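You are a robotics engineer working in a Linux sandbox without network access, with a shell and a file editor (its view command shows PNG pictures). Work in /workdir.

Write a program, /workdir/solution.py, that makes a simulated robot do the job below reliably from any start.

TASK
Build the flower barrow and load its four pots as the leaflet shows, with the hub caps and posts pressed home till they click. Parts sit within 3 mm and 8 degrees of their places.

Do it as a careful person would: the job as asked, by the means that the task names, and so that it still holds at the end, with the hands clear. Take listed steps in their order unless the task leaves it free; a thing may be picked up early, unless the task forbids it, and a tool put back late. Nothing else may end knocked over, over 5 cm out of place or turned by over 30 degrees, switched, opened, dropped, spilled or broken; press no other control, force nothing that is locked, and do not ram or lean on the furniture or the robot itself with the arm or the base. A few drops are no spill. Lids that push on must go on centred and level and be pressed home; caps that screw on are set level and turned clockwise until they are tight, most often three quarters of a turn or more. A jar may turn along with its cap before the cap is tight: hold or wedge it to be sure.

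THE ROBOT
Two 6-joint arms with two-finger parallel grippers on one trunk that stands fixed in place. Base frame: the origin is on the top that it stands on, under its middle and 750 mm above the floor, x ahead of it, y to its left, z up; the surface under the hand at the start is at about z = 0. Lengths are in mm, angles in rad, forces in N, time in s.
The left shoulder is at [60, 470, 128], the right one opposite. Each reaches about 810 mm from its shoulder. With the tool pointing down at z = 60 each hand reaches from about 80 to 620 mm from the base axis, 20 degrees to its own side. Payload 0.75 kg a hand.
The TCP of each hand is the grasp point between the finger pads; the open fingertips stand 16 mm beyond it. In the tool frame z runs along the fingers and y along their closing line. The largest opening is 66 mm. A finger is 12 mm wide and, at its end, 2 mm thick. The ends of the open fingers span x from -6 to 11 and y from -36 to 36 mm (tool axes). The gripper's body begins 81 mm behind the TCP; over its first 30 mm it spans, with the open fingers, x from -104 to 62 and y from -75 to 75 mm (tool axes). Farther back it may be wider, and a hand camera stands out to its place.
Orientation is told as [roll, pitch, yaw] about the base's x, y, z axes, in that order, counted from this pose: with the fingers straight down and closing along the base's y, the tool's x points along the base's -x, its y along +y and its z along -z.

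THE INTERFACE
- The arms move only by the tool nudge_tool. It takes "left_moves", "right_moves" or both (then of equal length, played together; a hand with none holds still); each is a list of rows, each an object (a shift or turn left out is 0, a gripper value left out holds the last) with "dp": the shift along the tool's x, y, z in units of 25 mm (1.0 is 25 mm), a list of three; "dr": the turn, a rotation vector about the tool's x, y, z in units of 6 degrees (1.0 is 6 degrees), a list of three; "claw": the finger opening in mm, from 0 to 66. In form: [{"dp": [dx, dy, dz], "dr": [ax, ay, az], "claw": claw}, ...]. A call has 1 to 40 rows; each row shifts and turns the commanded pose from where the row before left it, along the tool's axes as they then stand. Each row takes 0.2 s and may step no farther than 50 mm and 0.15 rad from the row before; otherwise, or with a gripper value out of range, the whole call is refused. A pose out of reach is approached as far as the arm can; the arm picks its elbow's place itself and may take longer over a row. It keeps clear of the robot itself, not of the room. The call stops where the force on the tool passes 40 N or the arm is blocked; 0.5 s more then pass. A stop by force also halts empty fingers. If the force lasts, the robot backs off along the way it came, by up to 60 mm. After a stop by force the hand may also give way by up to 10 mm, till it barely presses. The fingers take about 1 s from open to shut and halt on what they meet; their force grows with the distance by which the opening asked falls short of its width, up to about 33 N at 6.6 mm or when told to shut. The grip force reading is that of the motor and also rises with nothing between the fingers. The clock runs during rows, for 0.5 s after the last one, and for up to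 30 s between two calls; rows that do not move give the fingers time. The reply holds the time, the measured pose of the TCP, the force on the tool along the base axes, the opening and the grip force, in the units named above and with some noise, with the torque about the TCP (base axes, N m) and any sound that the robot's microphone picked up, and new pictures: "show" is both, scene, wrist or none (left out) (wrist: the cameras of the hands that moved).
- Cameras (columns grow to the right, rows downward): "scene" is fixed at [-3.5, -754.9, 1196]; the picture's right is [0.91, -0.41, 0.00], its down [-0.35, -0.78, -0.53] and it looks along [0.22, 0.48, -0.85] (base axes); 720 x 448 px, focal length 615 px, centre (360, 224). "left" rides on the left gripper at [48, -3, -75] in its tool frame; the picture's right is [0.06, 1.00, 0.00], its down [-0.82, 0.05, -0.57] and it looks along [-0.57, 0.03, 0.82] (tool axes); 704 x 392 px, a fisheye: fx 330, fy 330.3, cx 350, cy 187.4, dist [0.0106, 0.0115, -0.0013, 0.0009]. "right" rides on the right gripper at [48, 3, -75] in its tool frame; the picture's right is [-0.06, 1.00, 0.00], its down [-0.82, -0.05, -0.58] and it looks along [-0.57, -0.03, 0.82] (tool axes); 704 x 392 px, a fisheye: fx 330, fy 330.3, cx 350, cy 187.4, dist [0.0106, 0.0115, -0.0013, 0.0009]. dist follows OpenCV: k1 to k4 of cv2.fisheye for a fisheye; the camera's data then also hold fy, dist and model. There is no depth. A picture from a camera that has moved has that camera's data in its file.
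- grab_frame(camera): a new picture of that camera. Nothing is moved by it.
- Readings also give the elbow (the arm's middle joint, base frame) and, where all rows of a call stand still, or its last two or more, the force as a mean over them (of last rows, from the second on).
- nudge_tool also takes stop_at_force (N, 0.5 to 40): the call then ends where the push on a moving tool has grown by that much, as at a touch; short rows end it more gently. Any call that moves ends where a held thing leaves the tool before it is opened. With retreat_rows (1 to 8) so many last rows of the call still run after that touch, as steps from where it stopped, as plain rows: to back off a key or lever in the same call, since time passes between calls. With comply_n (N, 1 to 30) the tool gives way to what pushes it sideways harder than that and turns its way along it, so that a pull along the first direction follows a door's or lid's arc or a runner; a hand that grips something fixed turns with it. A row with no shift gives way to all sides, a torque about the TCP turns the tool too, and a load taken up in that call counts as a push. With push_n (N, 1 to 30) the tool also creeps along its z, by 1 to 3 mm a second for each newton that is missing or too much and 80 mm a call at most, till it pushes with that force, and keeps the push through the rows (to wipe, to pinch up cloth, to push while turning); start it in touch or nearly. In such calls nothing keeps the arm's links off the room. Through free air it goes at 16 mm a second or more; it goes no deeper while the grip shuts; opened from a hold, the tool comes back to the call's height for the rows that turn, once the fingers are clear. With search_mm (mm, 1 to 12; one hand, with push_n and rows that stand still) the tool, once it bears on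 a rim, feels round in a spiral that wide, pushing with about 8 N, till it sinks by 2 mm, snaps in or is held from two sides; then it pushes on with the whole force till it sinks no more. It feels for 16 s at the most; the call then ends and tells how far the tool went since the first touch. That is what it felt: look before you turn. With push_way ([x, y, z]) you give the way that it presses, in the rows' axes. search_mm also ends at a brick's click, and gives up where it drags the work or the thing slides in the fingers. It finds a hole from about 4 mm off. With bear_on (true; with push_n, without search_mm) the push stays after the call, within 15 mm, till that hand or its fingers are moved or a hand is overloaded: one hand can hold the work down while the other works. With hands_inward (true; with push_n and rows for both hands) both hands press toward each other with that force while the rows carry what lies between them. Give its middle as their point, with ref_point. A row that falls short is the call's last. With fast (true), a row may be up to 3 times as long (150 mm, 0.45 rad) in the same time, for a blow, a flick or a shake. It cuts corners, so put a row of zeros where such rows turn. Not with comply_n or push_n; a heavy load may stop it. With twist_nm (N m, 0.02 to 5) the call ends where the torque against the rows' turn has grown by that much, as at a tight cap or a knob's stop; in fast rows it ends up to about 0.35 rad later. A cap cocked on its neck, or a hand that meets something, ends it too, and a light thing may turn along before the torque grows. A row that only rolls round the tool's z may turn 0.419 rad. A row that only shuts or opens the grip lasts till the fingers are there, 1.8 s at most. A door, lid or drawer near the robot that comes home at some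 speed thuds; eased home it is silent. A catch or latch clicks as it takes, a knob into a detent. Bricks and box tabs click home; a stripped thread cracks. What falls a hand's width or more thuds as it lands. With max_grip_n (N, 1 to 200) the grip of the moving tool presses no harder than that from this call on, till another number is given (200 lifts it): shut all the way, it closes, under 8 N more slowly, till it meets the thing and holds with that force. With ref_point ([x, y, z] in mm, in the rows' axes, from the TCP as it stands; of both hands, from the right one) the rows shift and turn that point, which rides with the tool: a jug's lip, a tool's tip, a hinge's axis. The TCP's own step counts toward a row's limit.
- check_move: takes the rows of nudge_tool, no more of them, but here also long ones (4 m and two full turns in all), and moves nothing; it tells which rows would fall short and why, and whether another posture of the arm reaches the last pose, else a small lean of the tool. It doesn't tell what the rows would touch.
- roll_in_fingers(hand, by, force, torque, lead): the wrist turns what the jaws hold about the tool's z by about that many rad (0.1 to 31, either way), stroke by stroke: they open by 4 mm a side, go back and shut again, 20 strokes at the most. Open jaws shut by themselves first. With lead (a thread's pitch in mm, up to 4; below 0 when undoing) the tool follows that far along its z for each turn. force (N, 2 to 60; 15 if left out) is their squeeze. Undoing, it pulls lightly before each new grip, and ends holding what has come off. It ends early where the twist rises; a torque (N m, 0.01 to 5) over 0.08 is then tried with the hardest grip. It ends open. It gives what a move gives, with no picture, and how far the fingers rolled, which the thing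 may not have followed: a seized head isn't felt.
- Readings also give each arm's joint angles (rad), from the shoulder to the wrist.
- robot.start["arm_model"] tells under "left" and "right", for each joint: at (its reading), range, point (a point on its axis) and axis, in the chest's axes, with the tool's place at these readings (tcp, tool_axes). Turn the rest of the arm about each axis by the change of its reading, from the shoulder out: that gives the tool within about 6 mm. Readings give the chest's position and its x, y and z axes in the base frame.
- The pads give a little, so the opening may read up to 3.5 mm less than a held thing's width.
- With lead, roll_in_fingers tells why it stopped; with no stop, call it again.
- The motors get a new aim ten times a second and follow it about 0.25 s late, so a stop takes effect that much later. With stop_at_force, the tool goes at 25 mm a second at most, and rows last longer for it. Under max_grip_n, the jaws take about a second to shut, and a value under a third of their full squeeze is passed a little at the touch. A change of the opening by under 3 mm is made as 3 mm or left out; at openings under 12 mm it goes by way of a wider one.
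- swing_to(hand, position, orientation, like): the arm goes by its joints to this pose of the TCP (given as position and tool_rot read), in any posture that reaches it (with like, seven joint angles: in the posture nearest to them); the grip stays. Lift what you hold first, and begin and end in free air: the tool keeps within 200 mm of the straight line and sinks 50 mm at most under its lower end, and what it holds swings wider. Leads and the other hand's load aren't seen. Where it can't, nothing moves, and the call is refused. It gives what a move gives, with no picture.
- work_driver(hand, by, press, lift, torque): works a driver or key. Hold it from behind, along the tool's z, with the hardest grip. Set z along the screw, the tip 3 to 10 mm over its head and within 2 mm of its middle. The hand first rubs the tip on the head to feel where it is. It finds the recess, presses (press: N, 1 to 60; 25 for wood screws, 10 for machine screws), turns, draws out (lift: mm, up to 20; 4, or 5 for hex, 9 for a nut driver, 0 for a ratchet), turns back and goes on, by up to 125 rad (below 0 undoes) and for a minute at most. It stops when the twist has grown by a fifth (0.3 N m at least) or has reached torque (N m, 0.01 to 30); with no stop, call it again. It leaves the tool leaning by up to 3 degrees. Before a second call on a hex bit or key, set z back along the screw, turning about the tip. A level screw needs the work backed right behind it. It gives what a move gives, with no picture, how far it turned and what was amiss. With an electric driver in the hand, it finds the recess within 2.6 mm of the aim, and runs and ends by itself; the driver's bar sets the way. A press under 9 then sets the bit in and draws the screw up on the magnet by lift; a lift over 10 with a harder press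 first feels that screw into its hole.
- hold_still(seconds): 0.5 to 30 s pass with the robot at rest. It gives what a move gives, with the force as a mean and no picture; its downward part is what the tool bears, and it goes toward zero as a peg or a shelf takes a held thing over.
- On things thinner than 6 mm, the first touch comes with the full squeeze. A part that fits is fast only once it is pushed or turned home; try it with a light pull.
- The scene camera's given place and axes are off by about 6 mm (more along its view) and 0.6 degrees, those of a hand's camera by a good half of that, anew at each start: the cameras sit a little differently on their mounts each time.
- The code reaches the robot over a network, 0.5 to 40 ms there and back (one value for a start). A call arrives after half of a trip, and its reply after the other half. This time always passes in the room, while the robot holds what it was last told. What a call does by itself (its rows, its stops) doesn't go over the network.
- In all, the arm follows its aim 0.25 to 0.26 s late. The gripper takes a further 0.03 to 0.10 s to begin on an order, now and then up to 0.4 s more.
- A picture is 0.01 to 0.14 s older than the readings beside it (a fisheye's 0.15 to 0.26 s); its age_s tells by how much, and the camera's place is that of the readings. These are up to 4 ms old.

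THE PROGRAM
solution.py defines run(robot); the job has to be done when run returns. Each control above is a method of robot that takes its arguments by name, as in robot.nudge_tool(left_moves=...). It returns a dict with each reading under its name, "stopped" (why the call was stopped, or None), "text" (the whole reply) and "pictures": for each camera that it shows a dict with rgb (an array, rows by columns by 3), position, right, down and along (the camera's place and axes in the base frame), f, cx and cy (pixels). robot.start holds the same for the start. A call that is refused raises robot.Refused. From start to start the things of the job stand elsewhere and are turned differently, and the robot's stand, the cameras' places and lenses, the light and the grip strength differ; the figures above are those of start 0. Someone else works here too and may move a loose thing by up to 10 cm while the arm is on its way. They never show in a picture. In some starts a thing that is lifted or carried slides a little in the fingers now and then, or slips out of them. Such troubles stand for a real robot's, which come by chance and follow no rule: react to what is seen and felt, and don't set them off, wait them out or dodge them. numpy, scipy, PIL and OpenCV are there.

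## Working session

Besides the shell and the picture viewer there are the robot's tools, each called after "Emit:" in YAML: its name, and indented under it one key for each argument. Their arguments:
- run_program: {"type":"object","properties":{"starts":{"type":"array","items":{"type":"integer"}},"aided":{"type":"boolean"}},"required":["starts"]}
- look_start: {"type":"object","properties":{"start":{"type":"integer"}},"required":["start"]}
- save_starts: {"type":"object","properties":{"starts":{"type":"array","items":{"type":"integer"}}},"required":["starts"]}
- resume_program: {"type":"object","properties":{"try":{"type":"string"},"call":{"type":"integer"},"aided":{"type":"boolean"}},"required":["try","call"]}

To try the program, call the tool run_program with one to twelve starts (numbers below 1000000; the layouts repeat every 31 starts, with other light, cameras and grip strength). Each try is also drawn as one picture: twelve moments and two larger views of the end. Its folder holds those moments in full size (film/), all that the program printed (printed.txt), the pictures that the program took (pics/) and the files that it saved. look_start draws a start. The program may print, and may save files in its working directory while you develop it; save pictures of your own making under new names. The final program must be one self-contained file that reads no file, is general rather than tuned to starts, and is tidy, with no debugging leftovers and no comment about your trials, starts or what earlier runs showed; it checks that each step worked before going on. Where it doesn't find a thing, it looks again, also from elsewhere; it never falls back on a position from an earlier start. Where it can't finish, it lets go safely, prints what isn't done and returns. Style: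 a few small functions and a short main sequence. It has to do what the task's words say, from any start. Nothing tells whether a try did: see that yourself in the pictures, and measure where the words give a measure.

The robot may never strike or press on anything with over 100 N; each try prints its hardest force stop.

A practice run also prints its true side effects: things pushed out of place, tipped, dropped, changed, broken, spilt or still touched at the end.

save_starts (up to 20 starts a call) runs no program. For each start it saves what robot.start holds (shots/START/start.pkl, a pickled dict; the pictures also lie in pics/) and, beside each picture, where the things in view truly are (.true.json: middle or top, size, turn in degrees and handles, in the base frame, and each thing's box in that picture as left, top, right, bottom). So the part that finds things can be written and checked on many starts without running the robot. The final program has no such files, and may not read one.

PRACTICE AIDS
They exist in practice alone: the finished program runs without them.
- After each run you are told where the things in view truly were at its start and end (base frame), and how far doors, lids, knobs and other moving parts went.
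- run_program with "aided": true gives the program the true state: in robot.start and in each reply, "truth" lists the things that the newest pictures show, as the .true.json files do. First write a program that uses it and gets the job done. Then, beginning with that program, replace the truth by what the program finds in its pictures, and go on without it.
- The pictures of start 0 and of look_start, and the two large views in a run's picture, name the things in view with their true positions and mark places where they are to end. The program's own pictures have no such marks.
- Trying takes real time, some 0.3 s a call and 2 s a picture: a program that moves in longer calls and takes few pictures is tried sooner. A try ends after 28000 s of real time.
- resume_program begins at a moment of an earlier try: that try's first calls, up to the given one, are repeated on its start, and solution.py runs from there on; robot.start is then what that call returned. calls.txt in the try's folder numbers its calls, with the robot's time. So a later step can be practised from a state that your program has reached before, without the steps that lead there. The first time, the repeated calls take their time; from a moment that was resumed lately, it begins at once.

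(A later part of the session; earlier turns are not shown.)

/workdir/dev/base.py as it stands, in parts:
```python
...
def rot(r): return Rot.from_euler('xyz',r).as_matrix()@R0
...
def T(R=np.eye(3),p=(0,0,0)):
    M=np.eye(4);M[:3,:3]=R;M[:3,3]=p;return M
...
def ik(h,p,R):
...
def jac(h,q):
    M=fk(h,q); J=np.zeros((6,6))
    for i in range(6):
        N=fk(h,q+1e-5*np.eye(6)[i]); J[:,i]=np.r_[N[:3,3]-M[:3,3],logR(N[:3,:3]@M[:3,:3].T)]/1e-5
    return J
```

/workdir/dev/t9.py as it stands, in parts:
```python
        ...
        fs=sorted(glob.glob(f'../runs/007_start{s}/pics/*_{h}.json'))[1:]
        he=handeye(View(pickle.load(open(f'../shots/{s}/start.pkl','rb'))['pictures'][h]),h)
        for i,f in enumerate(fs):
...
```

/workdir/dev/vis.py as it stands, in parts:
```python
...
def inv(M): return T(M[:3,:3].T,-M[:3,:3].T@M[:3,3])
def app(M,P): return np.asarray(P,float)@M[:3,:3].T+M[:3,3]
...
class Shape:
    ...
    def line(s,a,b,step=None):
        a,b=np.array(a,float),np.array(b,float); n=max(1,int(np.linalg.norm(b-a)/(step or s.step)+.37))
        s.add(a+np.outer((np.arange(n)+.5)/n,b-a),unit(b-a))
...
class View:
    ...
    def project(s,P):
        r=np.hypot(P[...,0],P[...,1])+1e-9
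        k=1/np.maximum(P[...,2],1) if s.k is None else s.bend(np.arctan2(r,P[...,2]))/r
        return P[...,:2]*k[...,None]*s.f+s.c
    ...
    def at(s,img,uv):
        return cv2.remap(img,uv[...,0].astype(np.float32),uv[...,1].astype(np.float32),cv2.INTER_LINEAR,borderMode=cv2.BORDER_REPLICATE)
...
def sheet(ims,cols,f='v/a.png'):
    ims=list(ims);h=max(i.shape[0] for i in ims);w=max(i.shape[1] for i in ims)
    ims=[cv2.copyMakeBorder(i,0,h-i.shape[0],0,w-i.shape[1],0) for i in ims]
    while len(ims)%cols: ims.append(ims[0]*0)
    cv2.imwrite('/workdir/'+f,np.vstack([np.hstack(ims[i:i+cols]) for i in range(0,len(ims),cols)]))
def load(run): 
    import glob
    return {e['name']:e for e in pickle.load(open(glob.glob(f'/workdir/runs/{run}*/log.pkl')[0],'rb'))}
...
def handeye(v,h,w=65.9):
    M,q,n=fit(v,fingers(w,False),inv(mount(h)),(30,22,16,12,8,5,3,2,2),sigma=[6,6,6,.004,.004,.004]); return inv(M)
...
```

Emit:
run_program:
  starts: [14]
  aided: true

```text
start 14: the program ran to its end; ended at 128 s after 95 calls; force stops 2, the hardest at 56 N; side effects: none; picture: runs/009_start14/film.png
truly, at the start (base frame, mm): barrow body middle [295.0, -1.0, 27.0], turned -90.0 degrees; pink wheel middle [413.0, 319.0, 37.0], turned -109.0 degrees; picket rail middle [256.0, 332.0, 28.0], turned -109.0 degrees; pink wheel middle [385.0, 238.0, 37.0], turned -109.0 degrees; picket rail middle [298.0, 317.0, 28.0], turned -109.0 degrees; white flower pot middle [383.0, -104.0, 25.0], turned -121.0 degrees; blue flower pot middle [51.0, -299.0, 25.0], turned -51.0 degrees; yellow flower pot middle [165.0, -66.0, 25.0], turned -149.0 degrees; purple flower pot middle [242.0, -372.0, 25.0], turned -18.0 degrees; striped awning middle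 [398.0, -277.0, 12.0], turned -97.0 degrees; shop sign middle [333.0, 250.0, 28.0], turned -109.0 degrees; hub cap middle [252.0, -178.0, 8.0], turned -108.0 degrees; awning post middle [368.0, 350.0, 74.0], turned -109.0 degrees; hub cap middle [194.0, -186.0, 8.0], turned -14.0 degrees; awning post middle [350.0, 299.0, 74.0], turned -109.0 degrees; drilled block middle [327.0, 307.0, 10.0], turned -109.0 degrees
truly, at the end (base frame, mm): barrow body middle [315.0, 23.0, 27.0], turned -94.0 degrees; pink wheel middle [413.0, 319.0, 37.0], turned -109.0 degrees; picket rail middle [256.0, 332.0, 28.0], turned -109.0 degrees; pink wheel middle [385.0, 238.0, 37.0], turned -109.0 degrees; picket rail middle [298.0, 317.0, 28.0], turned -109.0 degrees; white flower pot middle [383.0, -104.0, 25.0], turned -121.0 degrees; blue flower pot middle [51.0, -299.0, 25.0], turned -51.0 degrees; purple flower pot middle [242.0, -372.0, 25.0], turned -18.0 degrees; striped awning middle [398.0, -277.0, 12.0], turned -97.0 degrees; shop sign middle [333.0, 250.0, 28.0], turned -109.0 degrees; hub cap middle [252.0, -178.0, 8.0], turned -108.0 degrees; awning post middle [368.0, 350.0, 74.0], turned -109.0 degrees; hub cap middle [194.0, -186.0, 8.0], turned -14.0 degrees; awning post middle [350.0, 299.0, 74.0], turned -109.0 degrees; flower barrow leaflet middle [555.0, -52.0, 133.0], turned -91.0 degrees; drilled block middle [327.0, 307.0, 10.0], turned -109.0 degrees
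vpress stopped in row 3 (right hand): the force on the tool passed its limit at 46 N (the readings are from after the stop); the commanded pose is now the measured one
vpress stopped in row 2 (right hand): the force on the tool passed its limit at 56 N (the readings are from after the stop); the commanded pose is now the measured one
t: 115.5
left_position: [247.0, 299.8, 276.5]
left_tool_rot: [0.0, 0.007, -0.53]
left_force: [0.2, -0.3, 0.1]
left_mean force: [-0.3, 0.05, 0.02]
left_moment: [0.0, -0.02, -0.01]
left_grip_width: 65.9
left_finger_force: 0.0
left_joint angles: [0.738, -0.335, 0.0, 1.754, 0.0, 1.73, 0.208]
left_elbow: [29.0, 498.8, 430.8]
right_position: [300.5, -112.4, 84.7]
right_tool_rot: [0.009, -0.655, 1.038]
right_force: [0.1, -0.2, -2.2]
right_mean force: [0.17, -0.08, -2.48]
right_moment: [0.09, -0.04, -0.02]
right_grip_width: 1.6
right_finger_force: 0.1
right_joint angles: [0.951, 0.04, 0.0, 2.183, 0.229, 0.274, -0.291]
right_elbow: [102.1, -411.9, 425.0]
right joints allow a turn about the tool's z of: [3.316, -2.793]
chest position: [0.3, 0.0, 127.9]
chest axes: [[1.0, 0.0, 0.0], [0.0, 1.0, 0.0], [0.0, 0.0, 1.0]]
stops so far: 2, the hardest at 56 N
t: 121.0
left_position: [247.1, 299.8, 276.5]
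left_tool_rot: [0.002, 0.007, -0.53]
left_force: [-0.1, -0.4, 0.1]
left_moment: [0.03, 0.02, -0.01]
left_grip_width: 65.9
left_finger_force: 0.1
left_join [308.2, -103.1, 41.8] [1.0, 1.1, 2.2]
[308.1, -103.3, 41.3] [-0.1, -0.5, 2.3]
[308.0, -103.3, 41.0] [0.0, 0.2, 0.8]
t: 125.9
left_position: [247.1, 299.8, 276.5]
left_tool_rot: [0.002, 0.007, -0.53]
left_force: [-0.7, 0.2, 0.4]
left_mean force: [0.13, -0.05, 0.04]
left_moment: [0.0, -0.02, 0.0]
left_grip_width: 65. [311.5, -100.0, 16.0] [-0.3, -1.9, 15.9]
[311.5, -100.0, 16.0] [-0.3, -1.8, 14.5]
[304.2, -110.8, 48.4] [0.6, 0.5, -2.2]
```

```bash
cd /workdir/dev; cat > t13.py <<'E'
from vis import *
np.set_printoptions(suppress=True,linewidth=200,precision=1)
D=pickle.load(open('../runs/009_start14/d.pkl','rb'))
ims=[]
for e in D:
    if e['tag'].startswith('sil'):
        im=e['o']['pictures']['left']['rgb'][::-1,::-1,::-1].copy(); im=np.clip((im/255.)**.6*255,0,255).astype(np.uint8); cv2.putText(im,e['tag'],(5,20),0,.6,(0,255,255)); ims.append(im[:,100:600])
sheet(ims,4)
for e in D:
    if e['tag'][1:] in('hover','press','poke','lift') or e['tag'] in('stop','still','push','up'):
        o=e['o'];M=e['c']['right'];c=ik('right',M[:3,3],M[:3,:3]);q=ik('right',o['right_position'],rot(o['right_tool_rot']));F=np.array(o.get('right_mean force',o['right_force']))
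        J=jac('right',q); tau=J[:3].T@F/1e3+J[3:].T@o['right_moment']
        print(e['tag'],M[2,3].round(),np.array(o['right_position']),F,'lag',(c-q)*1e3,'tau',tau.round(2).tolist(),'STOP' if o['stopped'] else '')
E
python t13.py
```

```text
vhover 40.0 [ 301.4 -115.    39.8] [ 0.3 -0.8  4. ] lag [ 1.3 -6.   9.   3.5 -9.  -2.5] tau [-0.37, -1.65, -0.86, -0.06, 0.11, 0.06] 
vpress 20.0 [ 302.2 -114.6   18.8] [ 0.7 -1.1  3.8] lag [ 2.7 -9.4 11.2  2.7 -7.1 -3.8] tau [-0.54, -1.51, -0.72, -0.18, 0.16, 0.02] 
vpress 10.0 [ 303.4 -112.5   16.8] [-1.8 -4.6 16. ] lag [  1.9   6.2  16.5   3.4 -13.6  -5. ] tau [-0.48, -7.08, -3.05, -0.11, 0.25, 0.01] 
vpress 0.0 [ 305.5 -110.1   16.1] [-3.6 -7.5 27.8] lag [  3.4  25.9  19.7   2.1 -15.9  -0.6] tau [-0.54, -12.36, -5.38, -0.1, 0.33, -0.01] 
vpress -10.0 [ 305.7 -106.9   16. ] [-3.8 -6.1 36.8] lag [  1.5  46.9  22.9  -3.  -22.3  -1.3] tau [-0.14, -15.41, -7.12, -0.01, 1.01, 0.02] STOP
vpress -20.0 [ 306.9 -105.7   15.7] [-3.5 -2.9 11.3] lag [  2.8  65.4  30.   -4.4 -40.9   0.9] tau [0.59, -4.13, -1.04, 0.29, 1.09, -0.0] 
vpress -30.0 [ 306.7 -105.3   15.7] [-10.1 -11.8  31.9] lag [  2.4  89.1  29.6  -5.8 -57.1   1.6] tau [0.82, -11.61, -2.12, 0.42, 3.41, -0.03] 
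vpress -40.0 [ 306.8 -105.3   15.9] [-0.8 -1.6  5.8] lag [  3.2 112.2  30.8  -7.4 -78.2   3.4] tau [-0.08, -2.32, -0.85, -0.03, 0.32, -0.02] STOP
vpoke -40.0 [ 301.2 -101.5   16.1] [ 1.8 -1.6  1.6] lag [  4.6 113.   30.3   1.4 -77.3  -3.3] tau [-1.04, -0.82, -0.45, -0.42, -0.11, -0.02] 
vpoke -40.0 [ 312.9 -110.    16.1] [-1.3 -1.5 -0.4] lag [  0.2 113.4  29.7  -6.3 -78.8   1.8] tau [0.11, 0.3, 0.71, -0.01, 0.3, -0.03] 
vpoke -40.0 [ 307.5 -106.    16.3] [ 0.3  0.2 -0.2] lag [  5.  113.1  30.9  -6.5 -79.7   3.7] tau [-0.05, 0.13, 0.03, -0.03, 0.03, -0.0] 
vpoke -49.0 [ 307.3 -105.7   16. ] [-0.8 -1.9  4. ] lag [  4.2 132.2  31.3  -6.3 -79.2   1.8] tau [-0.14, -1.55, -0.34, -0.06, 0.33, -0.03] 
vpoke -31.0 [ 306.5 -105.    16.1] [ 0.8  0.3 -0.6] lag [  1.7  92.1  32.   -6.1 -79.7  -0.8] tau [-0.23, 0.19, -0.1, -0.08, -0.12, -0.0] 
vpoke -40.0 [ 306.4 -105.    16.2] [-0.1  0.3  0.1] lag [  1.5 112.4  31.8  -6.  -79.8  -3.1] tau [0.18, 0.09, 0.06, -0.0, 0.1, -0.06] 
vpoke -44.0 [ 306.4 -105.3   15.8] [5.7 6.2 6.1] lag [  1.9 112.4  50.2  -6.  -78.3  -2.7] tau [-0.55, -3.56, -4.58, -0.14, -1.69, 0.02] 
vpoke -35.0 [311.  -98.3  22.7] [-2.  -2.6 -0.1] lag [  2.1 112.8  35.4  -7.4 -81.9  -1.9] tau [0.12, 0.32, 1.11, -0.01, 0.56, -0.04] 
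vpoke -40.0 [ 307.4 -103.6   17.6] [0.6 1.4 0.2] lag [  2.1 112.3  37.2  -7.5 -81.1   6.5] tau [0.13, -0.17, -0.52, 0.0, -0.22, -0.0] 
vpoke -40.0 [ 304.3 -102.9   16.2] [1.  1.5 0.7] lag [  2.4 112.9  30.6  -6.6 -75.2   0.7] tau [-0.01, -0.44, -0.75, 0.04, -0.28, 0.0] 
vpoke -40.0 [ 308.9 -106.1   16.1] [0.8 1.3 0.5] lag [  3.2 112.5  31.  -13.9 -76.    9.7] tau [0.0, -0.3, -0.61, 0.05, -0.24, 0.02] 
vpoke -40.0 [ 307.5 -105.4   16.2] [ 0.1 -0.2  0. ] lag [  3.5 112.9  30.9  -4.3 -77.    3. ] tau [-0.07, -0.05, -0.01, -0.08, -0.02, -0.01] 
vpoke -40.0 [ 305.1 -108.2   15.7] [ 0.3  0.5 -0. ] lag [  3.2 112.8  29.7  -6.1 -73.2   3.2] tau [-0.02, -0.13, -0.29, -0.0, -0.2, 0.01] 
vpoke -40.0 [ 308.2 -103.2   16.2] [ 0.  -0.2  0.5] lag [  2.4 113.   29.9  -5.5 -84.2   0. ] tau [-0.06, -0.11, 0.02, 0.0, 0.11, -0.01] 
vpoke -40.0 [ 306.8 -105.2   16.2] [-0.8 -1.1 -0.3] lag [  2.1 113.1  30.6  -4.9 -77.7   0.9] tau [0.05, 0.2, 0.5, -0.01, 0.19, -0.03] 
vlift -30.0 [ 305.  -108.3   17.2] [-0.9 -1.1 -1.8] lag [  3.7  91.2  32.7  -7.4 -81.2   3.2] tau [0.06, 0.88, 0.92, -0.02, 0.22, -0.01] 
vlift -20.0 [ 303.4 -109.9   23. ] [-0.1  0.2 -2.1] lag [  2.3  81.9  31.6  -6.3 -80.    1. ] tau [0.09, 0.8, 0.41, 0.04, -0.11, -0.01] 
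vlift -10.0 [ 303.1 -110.9   32.8] [-0.2 -0.1 -2.4] lag [  3.1  81.3  31.5  -6.2 -79.3   1.5] tau [0.03, 0.94, 0.58, 0.0, -0.07, 0.01] 
vlift 0.0 [ 303.1 -110.8   42.8] [-0.2 -0.1 -2.6] lag [  2.9  78.   36.5  -6.1 -81.    1.2] tau [0.04, 1.08, 0.69, 0.0, -0.02, -0.0] 
vlift 10.0 [ 302.7 -111.6   52.3] [ 0.7  0.1 -2.2] lag [  3.4  78.2  33.8  -6.6 -75.7   1.8] tau [-0.22, 0.84, 0.37, -0.08, -0.16, 0.01] 
vlift 20.0 [ 302.3 -112.2   62.9] [ 0.   0.  -2.1] lag [  3.   76.9  37.8  -5.3 -80.3   0.5] tau [0.01, 0.81, 0.48, 0.01, -0.08, -0.01] 
vlift 40.0 [ 301.8 -112.9   81.8] [-0.   0.2 -2.2] lag [  2.9  71.5  41.4  -5.1 -78.5   0.2] tau [0.07, 0.86, 0.51, 0.03, -0.08, -0.03] 
thover 40.0 [ 304.4 -110.   104.4] [0.1 0.2 1.6] lag [   4.1  142.7   43.2   89.7 -101.8  -99.1] tau [0.03, -0.71, -0.7, 0.02, -0.23, -0.01] 
tpress 20.0 [ 305.2 -108.7   83.8] [ 0.5 -0.   1.6] lag [   3.6  147.3   38.2  204.9 -102.1 -214.2] tau [-0.13, -0.63, -0.59, -0.0, -0.17, -0.01] 
tpress 10.0 [ 306.2 -107.7   73.2] [0.1 0.2 1.7] lag [   4.3  147.2   36.3  325.9  -96.6 -334.5] tau [0.06, -0.65, -0.57, 0.0, -0.12, -0.02] 
tpress 0.0 [ 306.7 -106.3   64. ] [0.6 0.2 1.7] lag [   4.3  150.2   36.3  565.2  -92.2 -574.1] tau [-0.14, -0.7, -0.68, -0.0, -0.21, -0.01] 
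tpress -10.0 [ 306.9 -105.7   53.9] [ 0.8 -0.1  1.6] lag [   2.9  153.5   31.2  985.9  -70.  -997. ] tau [-0.23, -0.65, -0.61, -0.05, -0.18, -0.05] 
tpress -20.0 [ 307.8 -104.1   43.8] [ 0.6 -0.2  1.5] lag [    3.    153.2    32.3  1379.2   -37.9 -1388.7] tau [-0.2, -0.61, -0.52, 0.01, -0.13, 0.01] 
tpress -30.0 [ 309.7 -102.1   36.8] [ 0.5 -2.   5.1] lag [    3.2   159.4    34.2  1505.4     5.  -1515. ] tau [-0.54, -2.01, -1.05, -0.03, -0.28, -0.05] 
tpress -40.0 [ 310.  -101.1   26. ] [-0.5 -2.9  4.7] lag [    1.9   159.4    33.3  1348.8    45.7 -1356.8] tau [-0.37, -1.75, -0.44, -0.06, -0.06, -0.06] 
tpoke -40.0 [304.1 -96.7  25.7] [ 1.3 -1.5  3.6] lag [    5.5   157.7    31.3  1210.3    47.7 -1221.1] tau [-0.82, -1.51, -0.93, 0.03, -0.36, 0.02] 
tpoke -40.0 [ 313.4 -103.9   25.2] [-0.8  1.6  2.2] lag [   -8.    158.1    28.   1163.2    47.9 -1171.2] tau [0.74, -1.03, -0.99, -0.03, 0.29, -0.05] 
tpoke -40.0 [ 311.9 -102.8   24.8] [ 1.8 -1.2  3. ] lag [    7.3   156.9    27.2  1114.4    49.3 -1129.8] tau [-0.85, -1.27, -0.93, 0.02, -0.27, 0.0] 
tpoke -49.0 [ 310.4 -104.5   19.6] [ 0.3 -1.5  4.3] lag [    8.7   167.4    23.1  1073.5    45.3 -1080.9] tau [-0.5, -1.76, -0.93, 0.02, -0.24, -0.0] 
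tpoke -31.0 [ 309.  -104.4   20.8] [1.8 2.1 1.1] lag [    7.1   132.4    22.5  1171.2    42.2 -1179.1] tau [-0.18, -0.68, -1.33, 0.12, -0.08, 0.09] 
tpoke -40.0 [ 308.9 -104.3   21. ] [1.4 1.2 2.3] lag [    6.    152.9    21.3  1131.6    44.4 -1142. ] tau [-0.22, -1.13, -1.34, 0.03, -0.15, -0.0] 
tpoke -45.0 [ 305.7 -108.4   17.3] [3.2 5.4 3.8] lag [    4.9   154.4    27.3  1124.7    45.8 -1131.3] tau [0.14, -2.49, -3.77, 0.13, -0.03, 0.03] 
tpoke -35.0 [ 311.1 -101.3   24.5] [-1.4 -1.6  0.5] lag [    5.3   154.1    11.6  1171.     45.8 -1176.4] tau [0.06, -0.04, 0.62, -0.01, 0.01, 0.01] 
tpoke -40.0 [ 308.8 -103.8   21.7] [ 0.7  0.4 -0.4] lag [    4.8   154.1    24.4  1229.2    44.2 -1236.7] tau [-0.16, 0.06, -0.19, 0.01, -0.08, 0.01] 
tpoke -40.0 [ 308.7 -103.8   21.6] [ 0.6  0.7 -0.1] lag [    4.1   154.     23.9  1240.     45.6 -1247.5] tau [-0.03, -0.01, -0.28, 0.0, -0.0, -0.0] 
tpoke -40.0 [ 307.3 -103.5   21.1] [ 0.1  0.3 -0.1] lag [    1.3   153.8    22.3  1186.6    45.1 -1192.7] tau [0.01, 0.02, -0.08, 0.03, -0.03, 0.03] 
tpoke -40.0 [ 307.3 -103.6   21. ] [-0.2  0.   0.5] lag [    1.2   153.7    21.3  1177.5    46.1 -1179.2] tau [0.05, -0.19, -0.11, -0.03, -0.04, -0.03] 
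tpoke -38.0 [ 308.1 -101.    23. ] [-0.2 -0.6 -0.3] lag [   2.1  153.1   22.1  938.4   60.1 -945.3] tau [-0.05, 0.2, 0.32, -0.02, -0.02, -0.01] 
tpoke -42.0 [ 307.7 -105.    20. ] [-0.3 -0.4  0. ] lag [    1.4   153.2    20.2  1243.2    30.8 -1250.7] tau [0.07, 0.08, 0.21, -0.02, 0.12, -0.01] 
tpoke -40.0 [ 308.1 -104.    20.7] [-1.3 -1.6  1. ] lag [    1.9   152.7    20.1  1109.9    49.5 -1122.7] tau [0.07, -0.23, 0.47, -0.06, -0.04, -0.05] 
tlift -30.0 [ 305.8 -105.8   18.8] [ 0.9  1.9 -1.3] lag [    2.5   121.7    19.3  1150.7    15.  -1160.2] tau [0.04, 0.35, -0.4, 0.04, -0.12, 0.03] 
tlift -20.0 [ 303.9 -108.4   25.6] [ 0.1  1.1 -1.8] lag [    2.3   116.7    19.4  1253.1   -27.  -1264. ] tau [0.14, 0.61, 0.13, 0.01, -0.01, 0.02] 
tlift -10.0 [ 303.6 -109.3   35.4] [-0.2  0.7 -1.9] lag [   3.5  114.8   22.1  909.2  -62.4 -918.5] tau [0.15, 0.72, 0.38, 0.02, 0.07, 0.03] 
tlift 0.0 [ 303.2 -109.5   44.6] [ 0.   0.6 -2.4] lag [   1.4  110.4   23.8  523.3  -75.  -535.7] tau [0.06, 0.92, 0.55, 0.01, 0.11, 0.02] 
tlift 10.0 [ 302.7 -109.9   53.8] [-0.1  0.1 -2.2] lag [   0.7  106.3   26.1  296.3  -81.5 -310.8] tau [0.07, 0.88, 0.65, 0.0, 0.17, 0.01] 
tlift 20.0 [ 302.3 -110.2   64.1] [-0.2  0.1 -2.4] lag [   0.2  104.6   29.2  182.8  -86.2 -197.8] tau [0.04, 0.99, 0.8, 0.02, 0.22, 0.04] 
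tlift 40.0 [ 300.5 -112.4   84.7] [ 0.2 -0.1 -2.5] lag [  0.8 106.2  28.   73.2 -89.  -85.8] tau [-0.1, 0.97, 0.78, -0.01, 0.18, 0.02] 
stop -20.0 [ 308.2 -103.1   41.8] [1.  1.1 2.2] lag [  2.3 114.1  49.1  -5.2 -84.5  -0.6] tau [-0.07, -0.99, -1.01, -0.11, -0.22, -0.03] 
still -20.0 [ 308.1 -103.3   41.3] [0.2 0.5 1.4] lag [  3.3 113.4  48.4  -7.7 -84.1   1.7] tau [0.09, -0.55, -0.46, -0.02, -0.02, -0.03] 
still -20.0 [ 308.  -103.3   41. ] [0.1 0.3 1.2] lag [  3.1 113.1  47.8  -7.7 -83.2   1.5] tau [-0.01, -0.51, -0.38, -0.01, -0.01, 0.02] 
push -20.0 [ 311.5 -100.    16. ] [-0.8 -2.6 11.6] lag [ 5.2 65.1 29.6 -7.6 -3.4 -2.4] tau [-0.43, -4.59, -1.89, -0.05, 0.61, 0.08] 
still -20.0 [ 311.5 -100.    16. ] [ 0.  -1.7 15.5] lag [ 5.2 65.1 29.6 -7.6 -3.4 -2.4] tau [-0.51, -6.48, -3.39, -0.03, 0.28, 0.09] 
up 40.0 [ 304.2 -110.8   48.4] [ 0.6  0.5 -2.2] lag [ 6.  15.6  6.1 -8.6 12.2  1.4] tau [-0.06, 0.8, 0.25, -0.04, -0.23, -0.03] 
```

View /workdir/v/a.png

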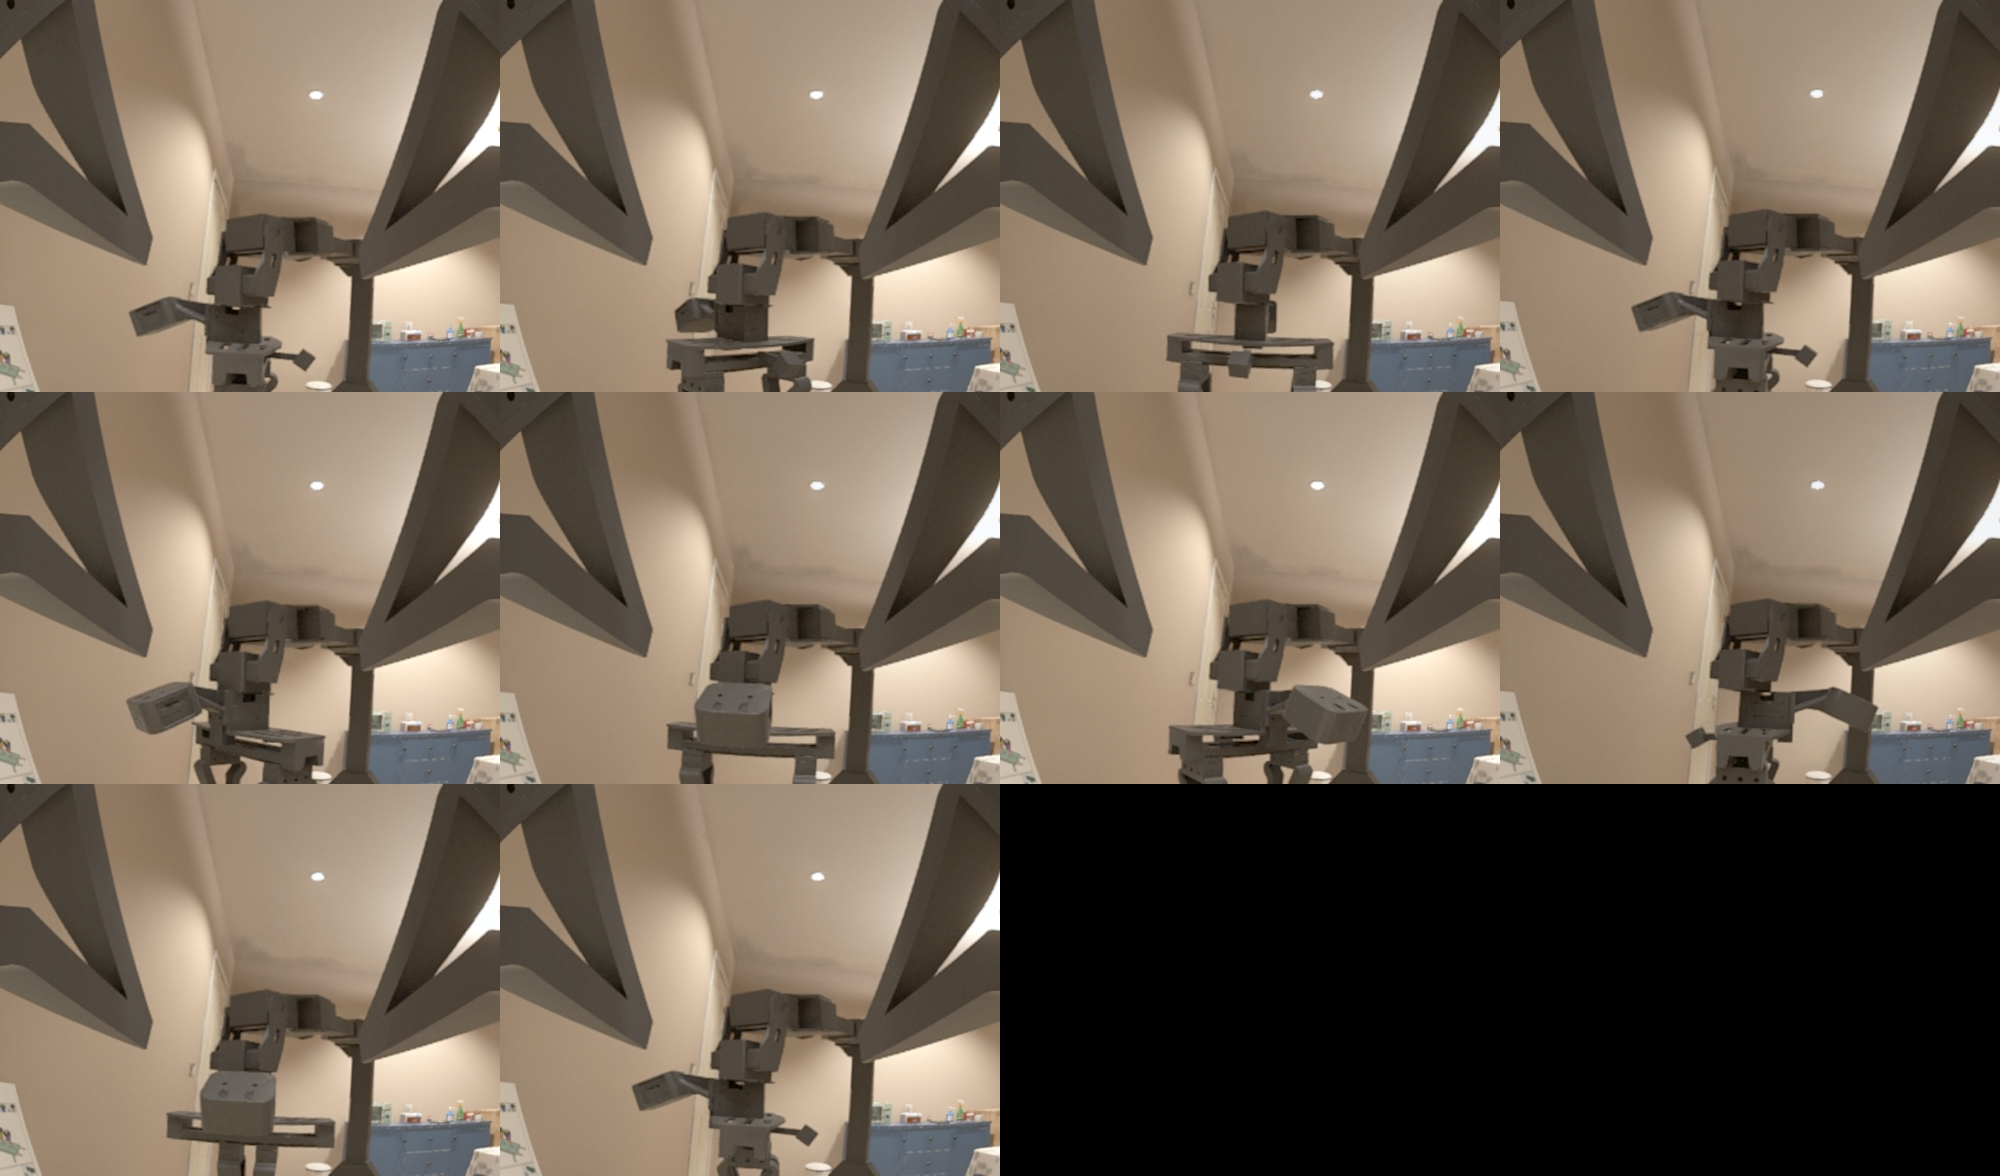

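```bash
cd /workdir/dev; cat > t14.py <<'E'
from vis import *
D=pickle.load(open('../runs/009_start14/d.pkl','rb'))
E={e['tag']:e for e in D}
he=handeye(View(E['he']['o']['pictures']['left']),'left')
ims=[]
last=None
for e in D:
    if 'right_position' in e['o']: last=e['o']
    if e['tag'] in('sil0','sil180','sil90','sil-90'):
        v=View(e['o']['pictures']['left']); o=last
        cam=T(rot(o['left_tool_rot']),o['left_position'])@he; tool=T(rot(o['right_tool_rot']),o['right_position'])
        a,z=np.meshgrid(np.arange(-130,130,.5),np.arange(-260,-20,.5))
        side=e['tag'] in('sil0','sil180')
        P=np.stack([a,0*a,z] if side else [0*a,a,z],-1)
        im=v.at(v.rgb,v.project(app(inv(cam)@tool,P)))[:,:,::-1]; im=np.clip((im/255.)**.5*255,0,255).astype(np.uint8).copy()
        for k in range(-120,130,20): cv2.line(im,((k+130)*2,0),((k+130)*2,8),(0,255,255)); cv2.putText(im,str(k),((k+130)*2-10,20),0,.3,(0,255,255))
        for k in range(-240,-20,20): cv2.line(im,(0,(k+260)*2),(520,(k+260)*2),(0,160,160)); cv2.putText(im,str(k),(0,(k+260)*2),0,.35,(0,255,255))
        for k in range(-120,130,20): cv2.line(im,((k+130)*2,22),((k+130)*2,480),(0,160,160))
        ims.append(im); print(app(inv(tool),cam[:3,3]).round())
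sheet(ims,4)
E
python t14.py
```

```text
[   6.  311. -145.]
[ 310.   -4. -143.]
[   6.  310. -141.]
[-311.    7. -141.]
[  -4. -310. -139.]
```

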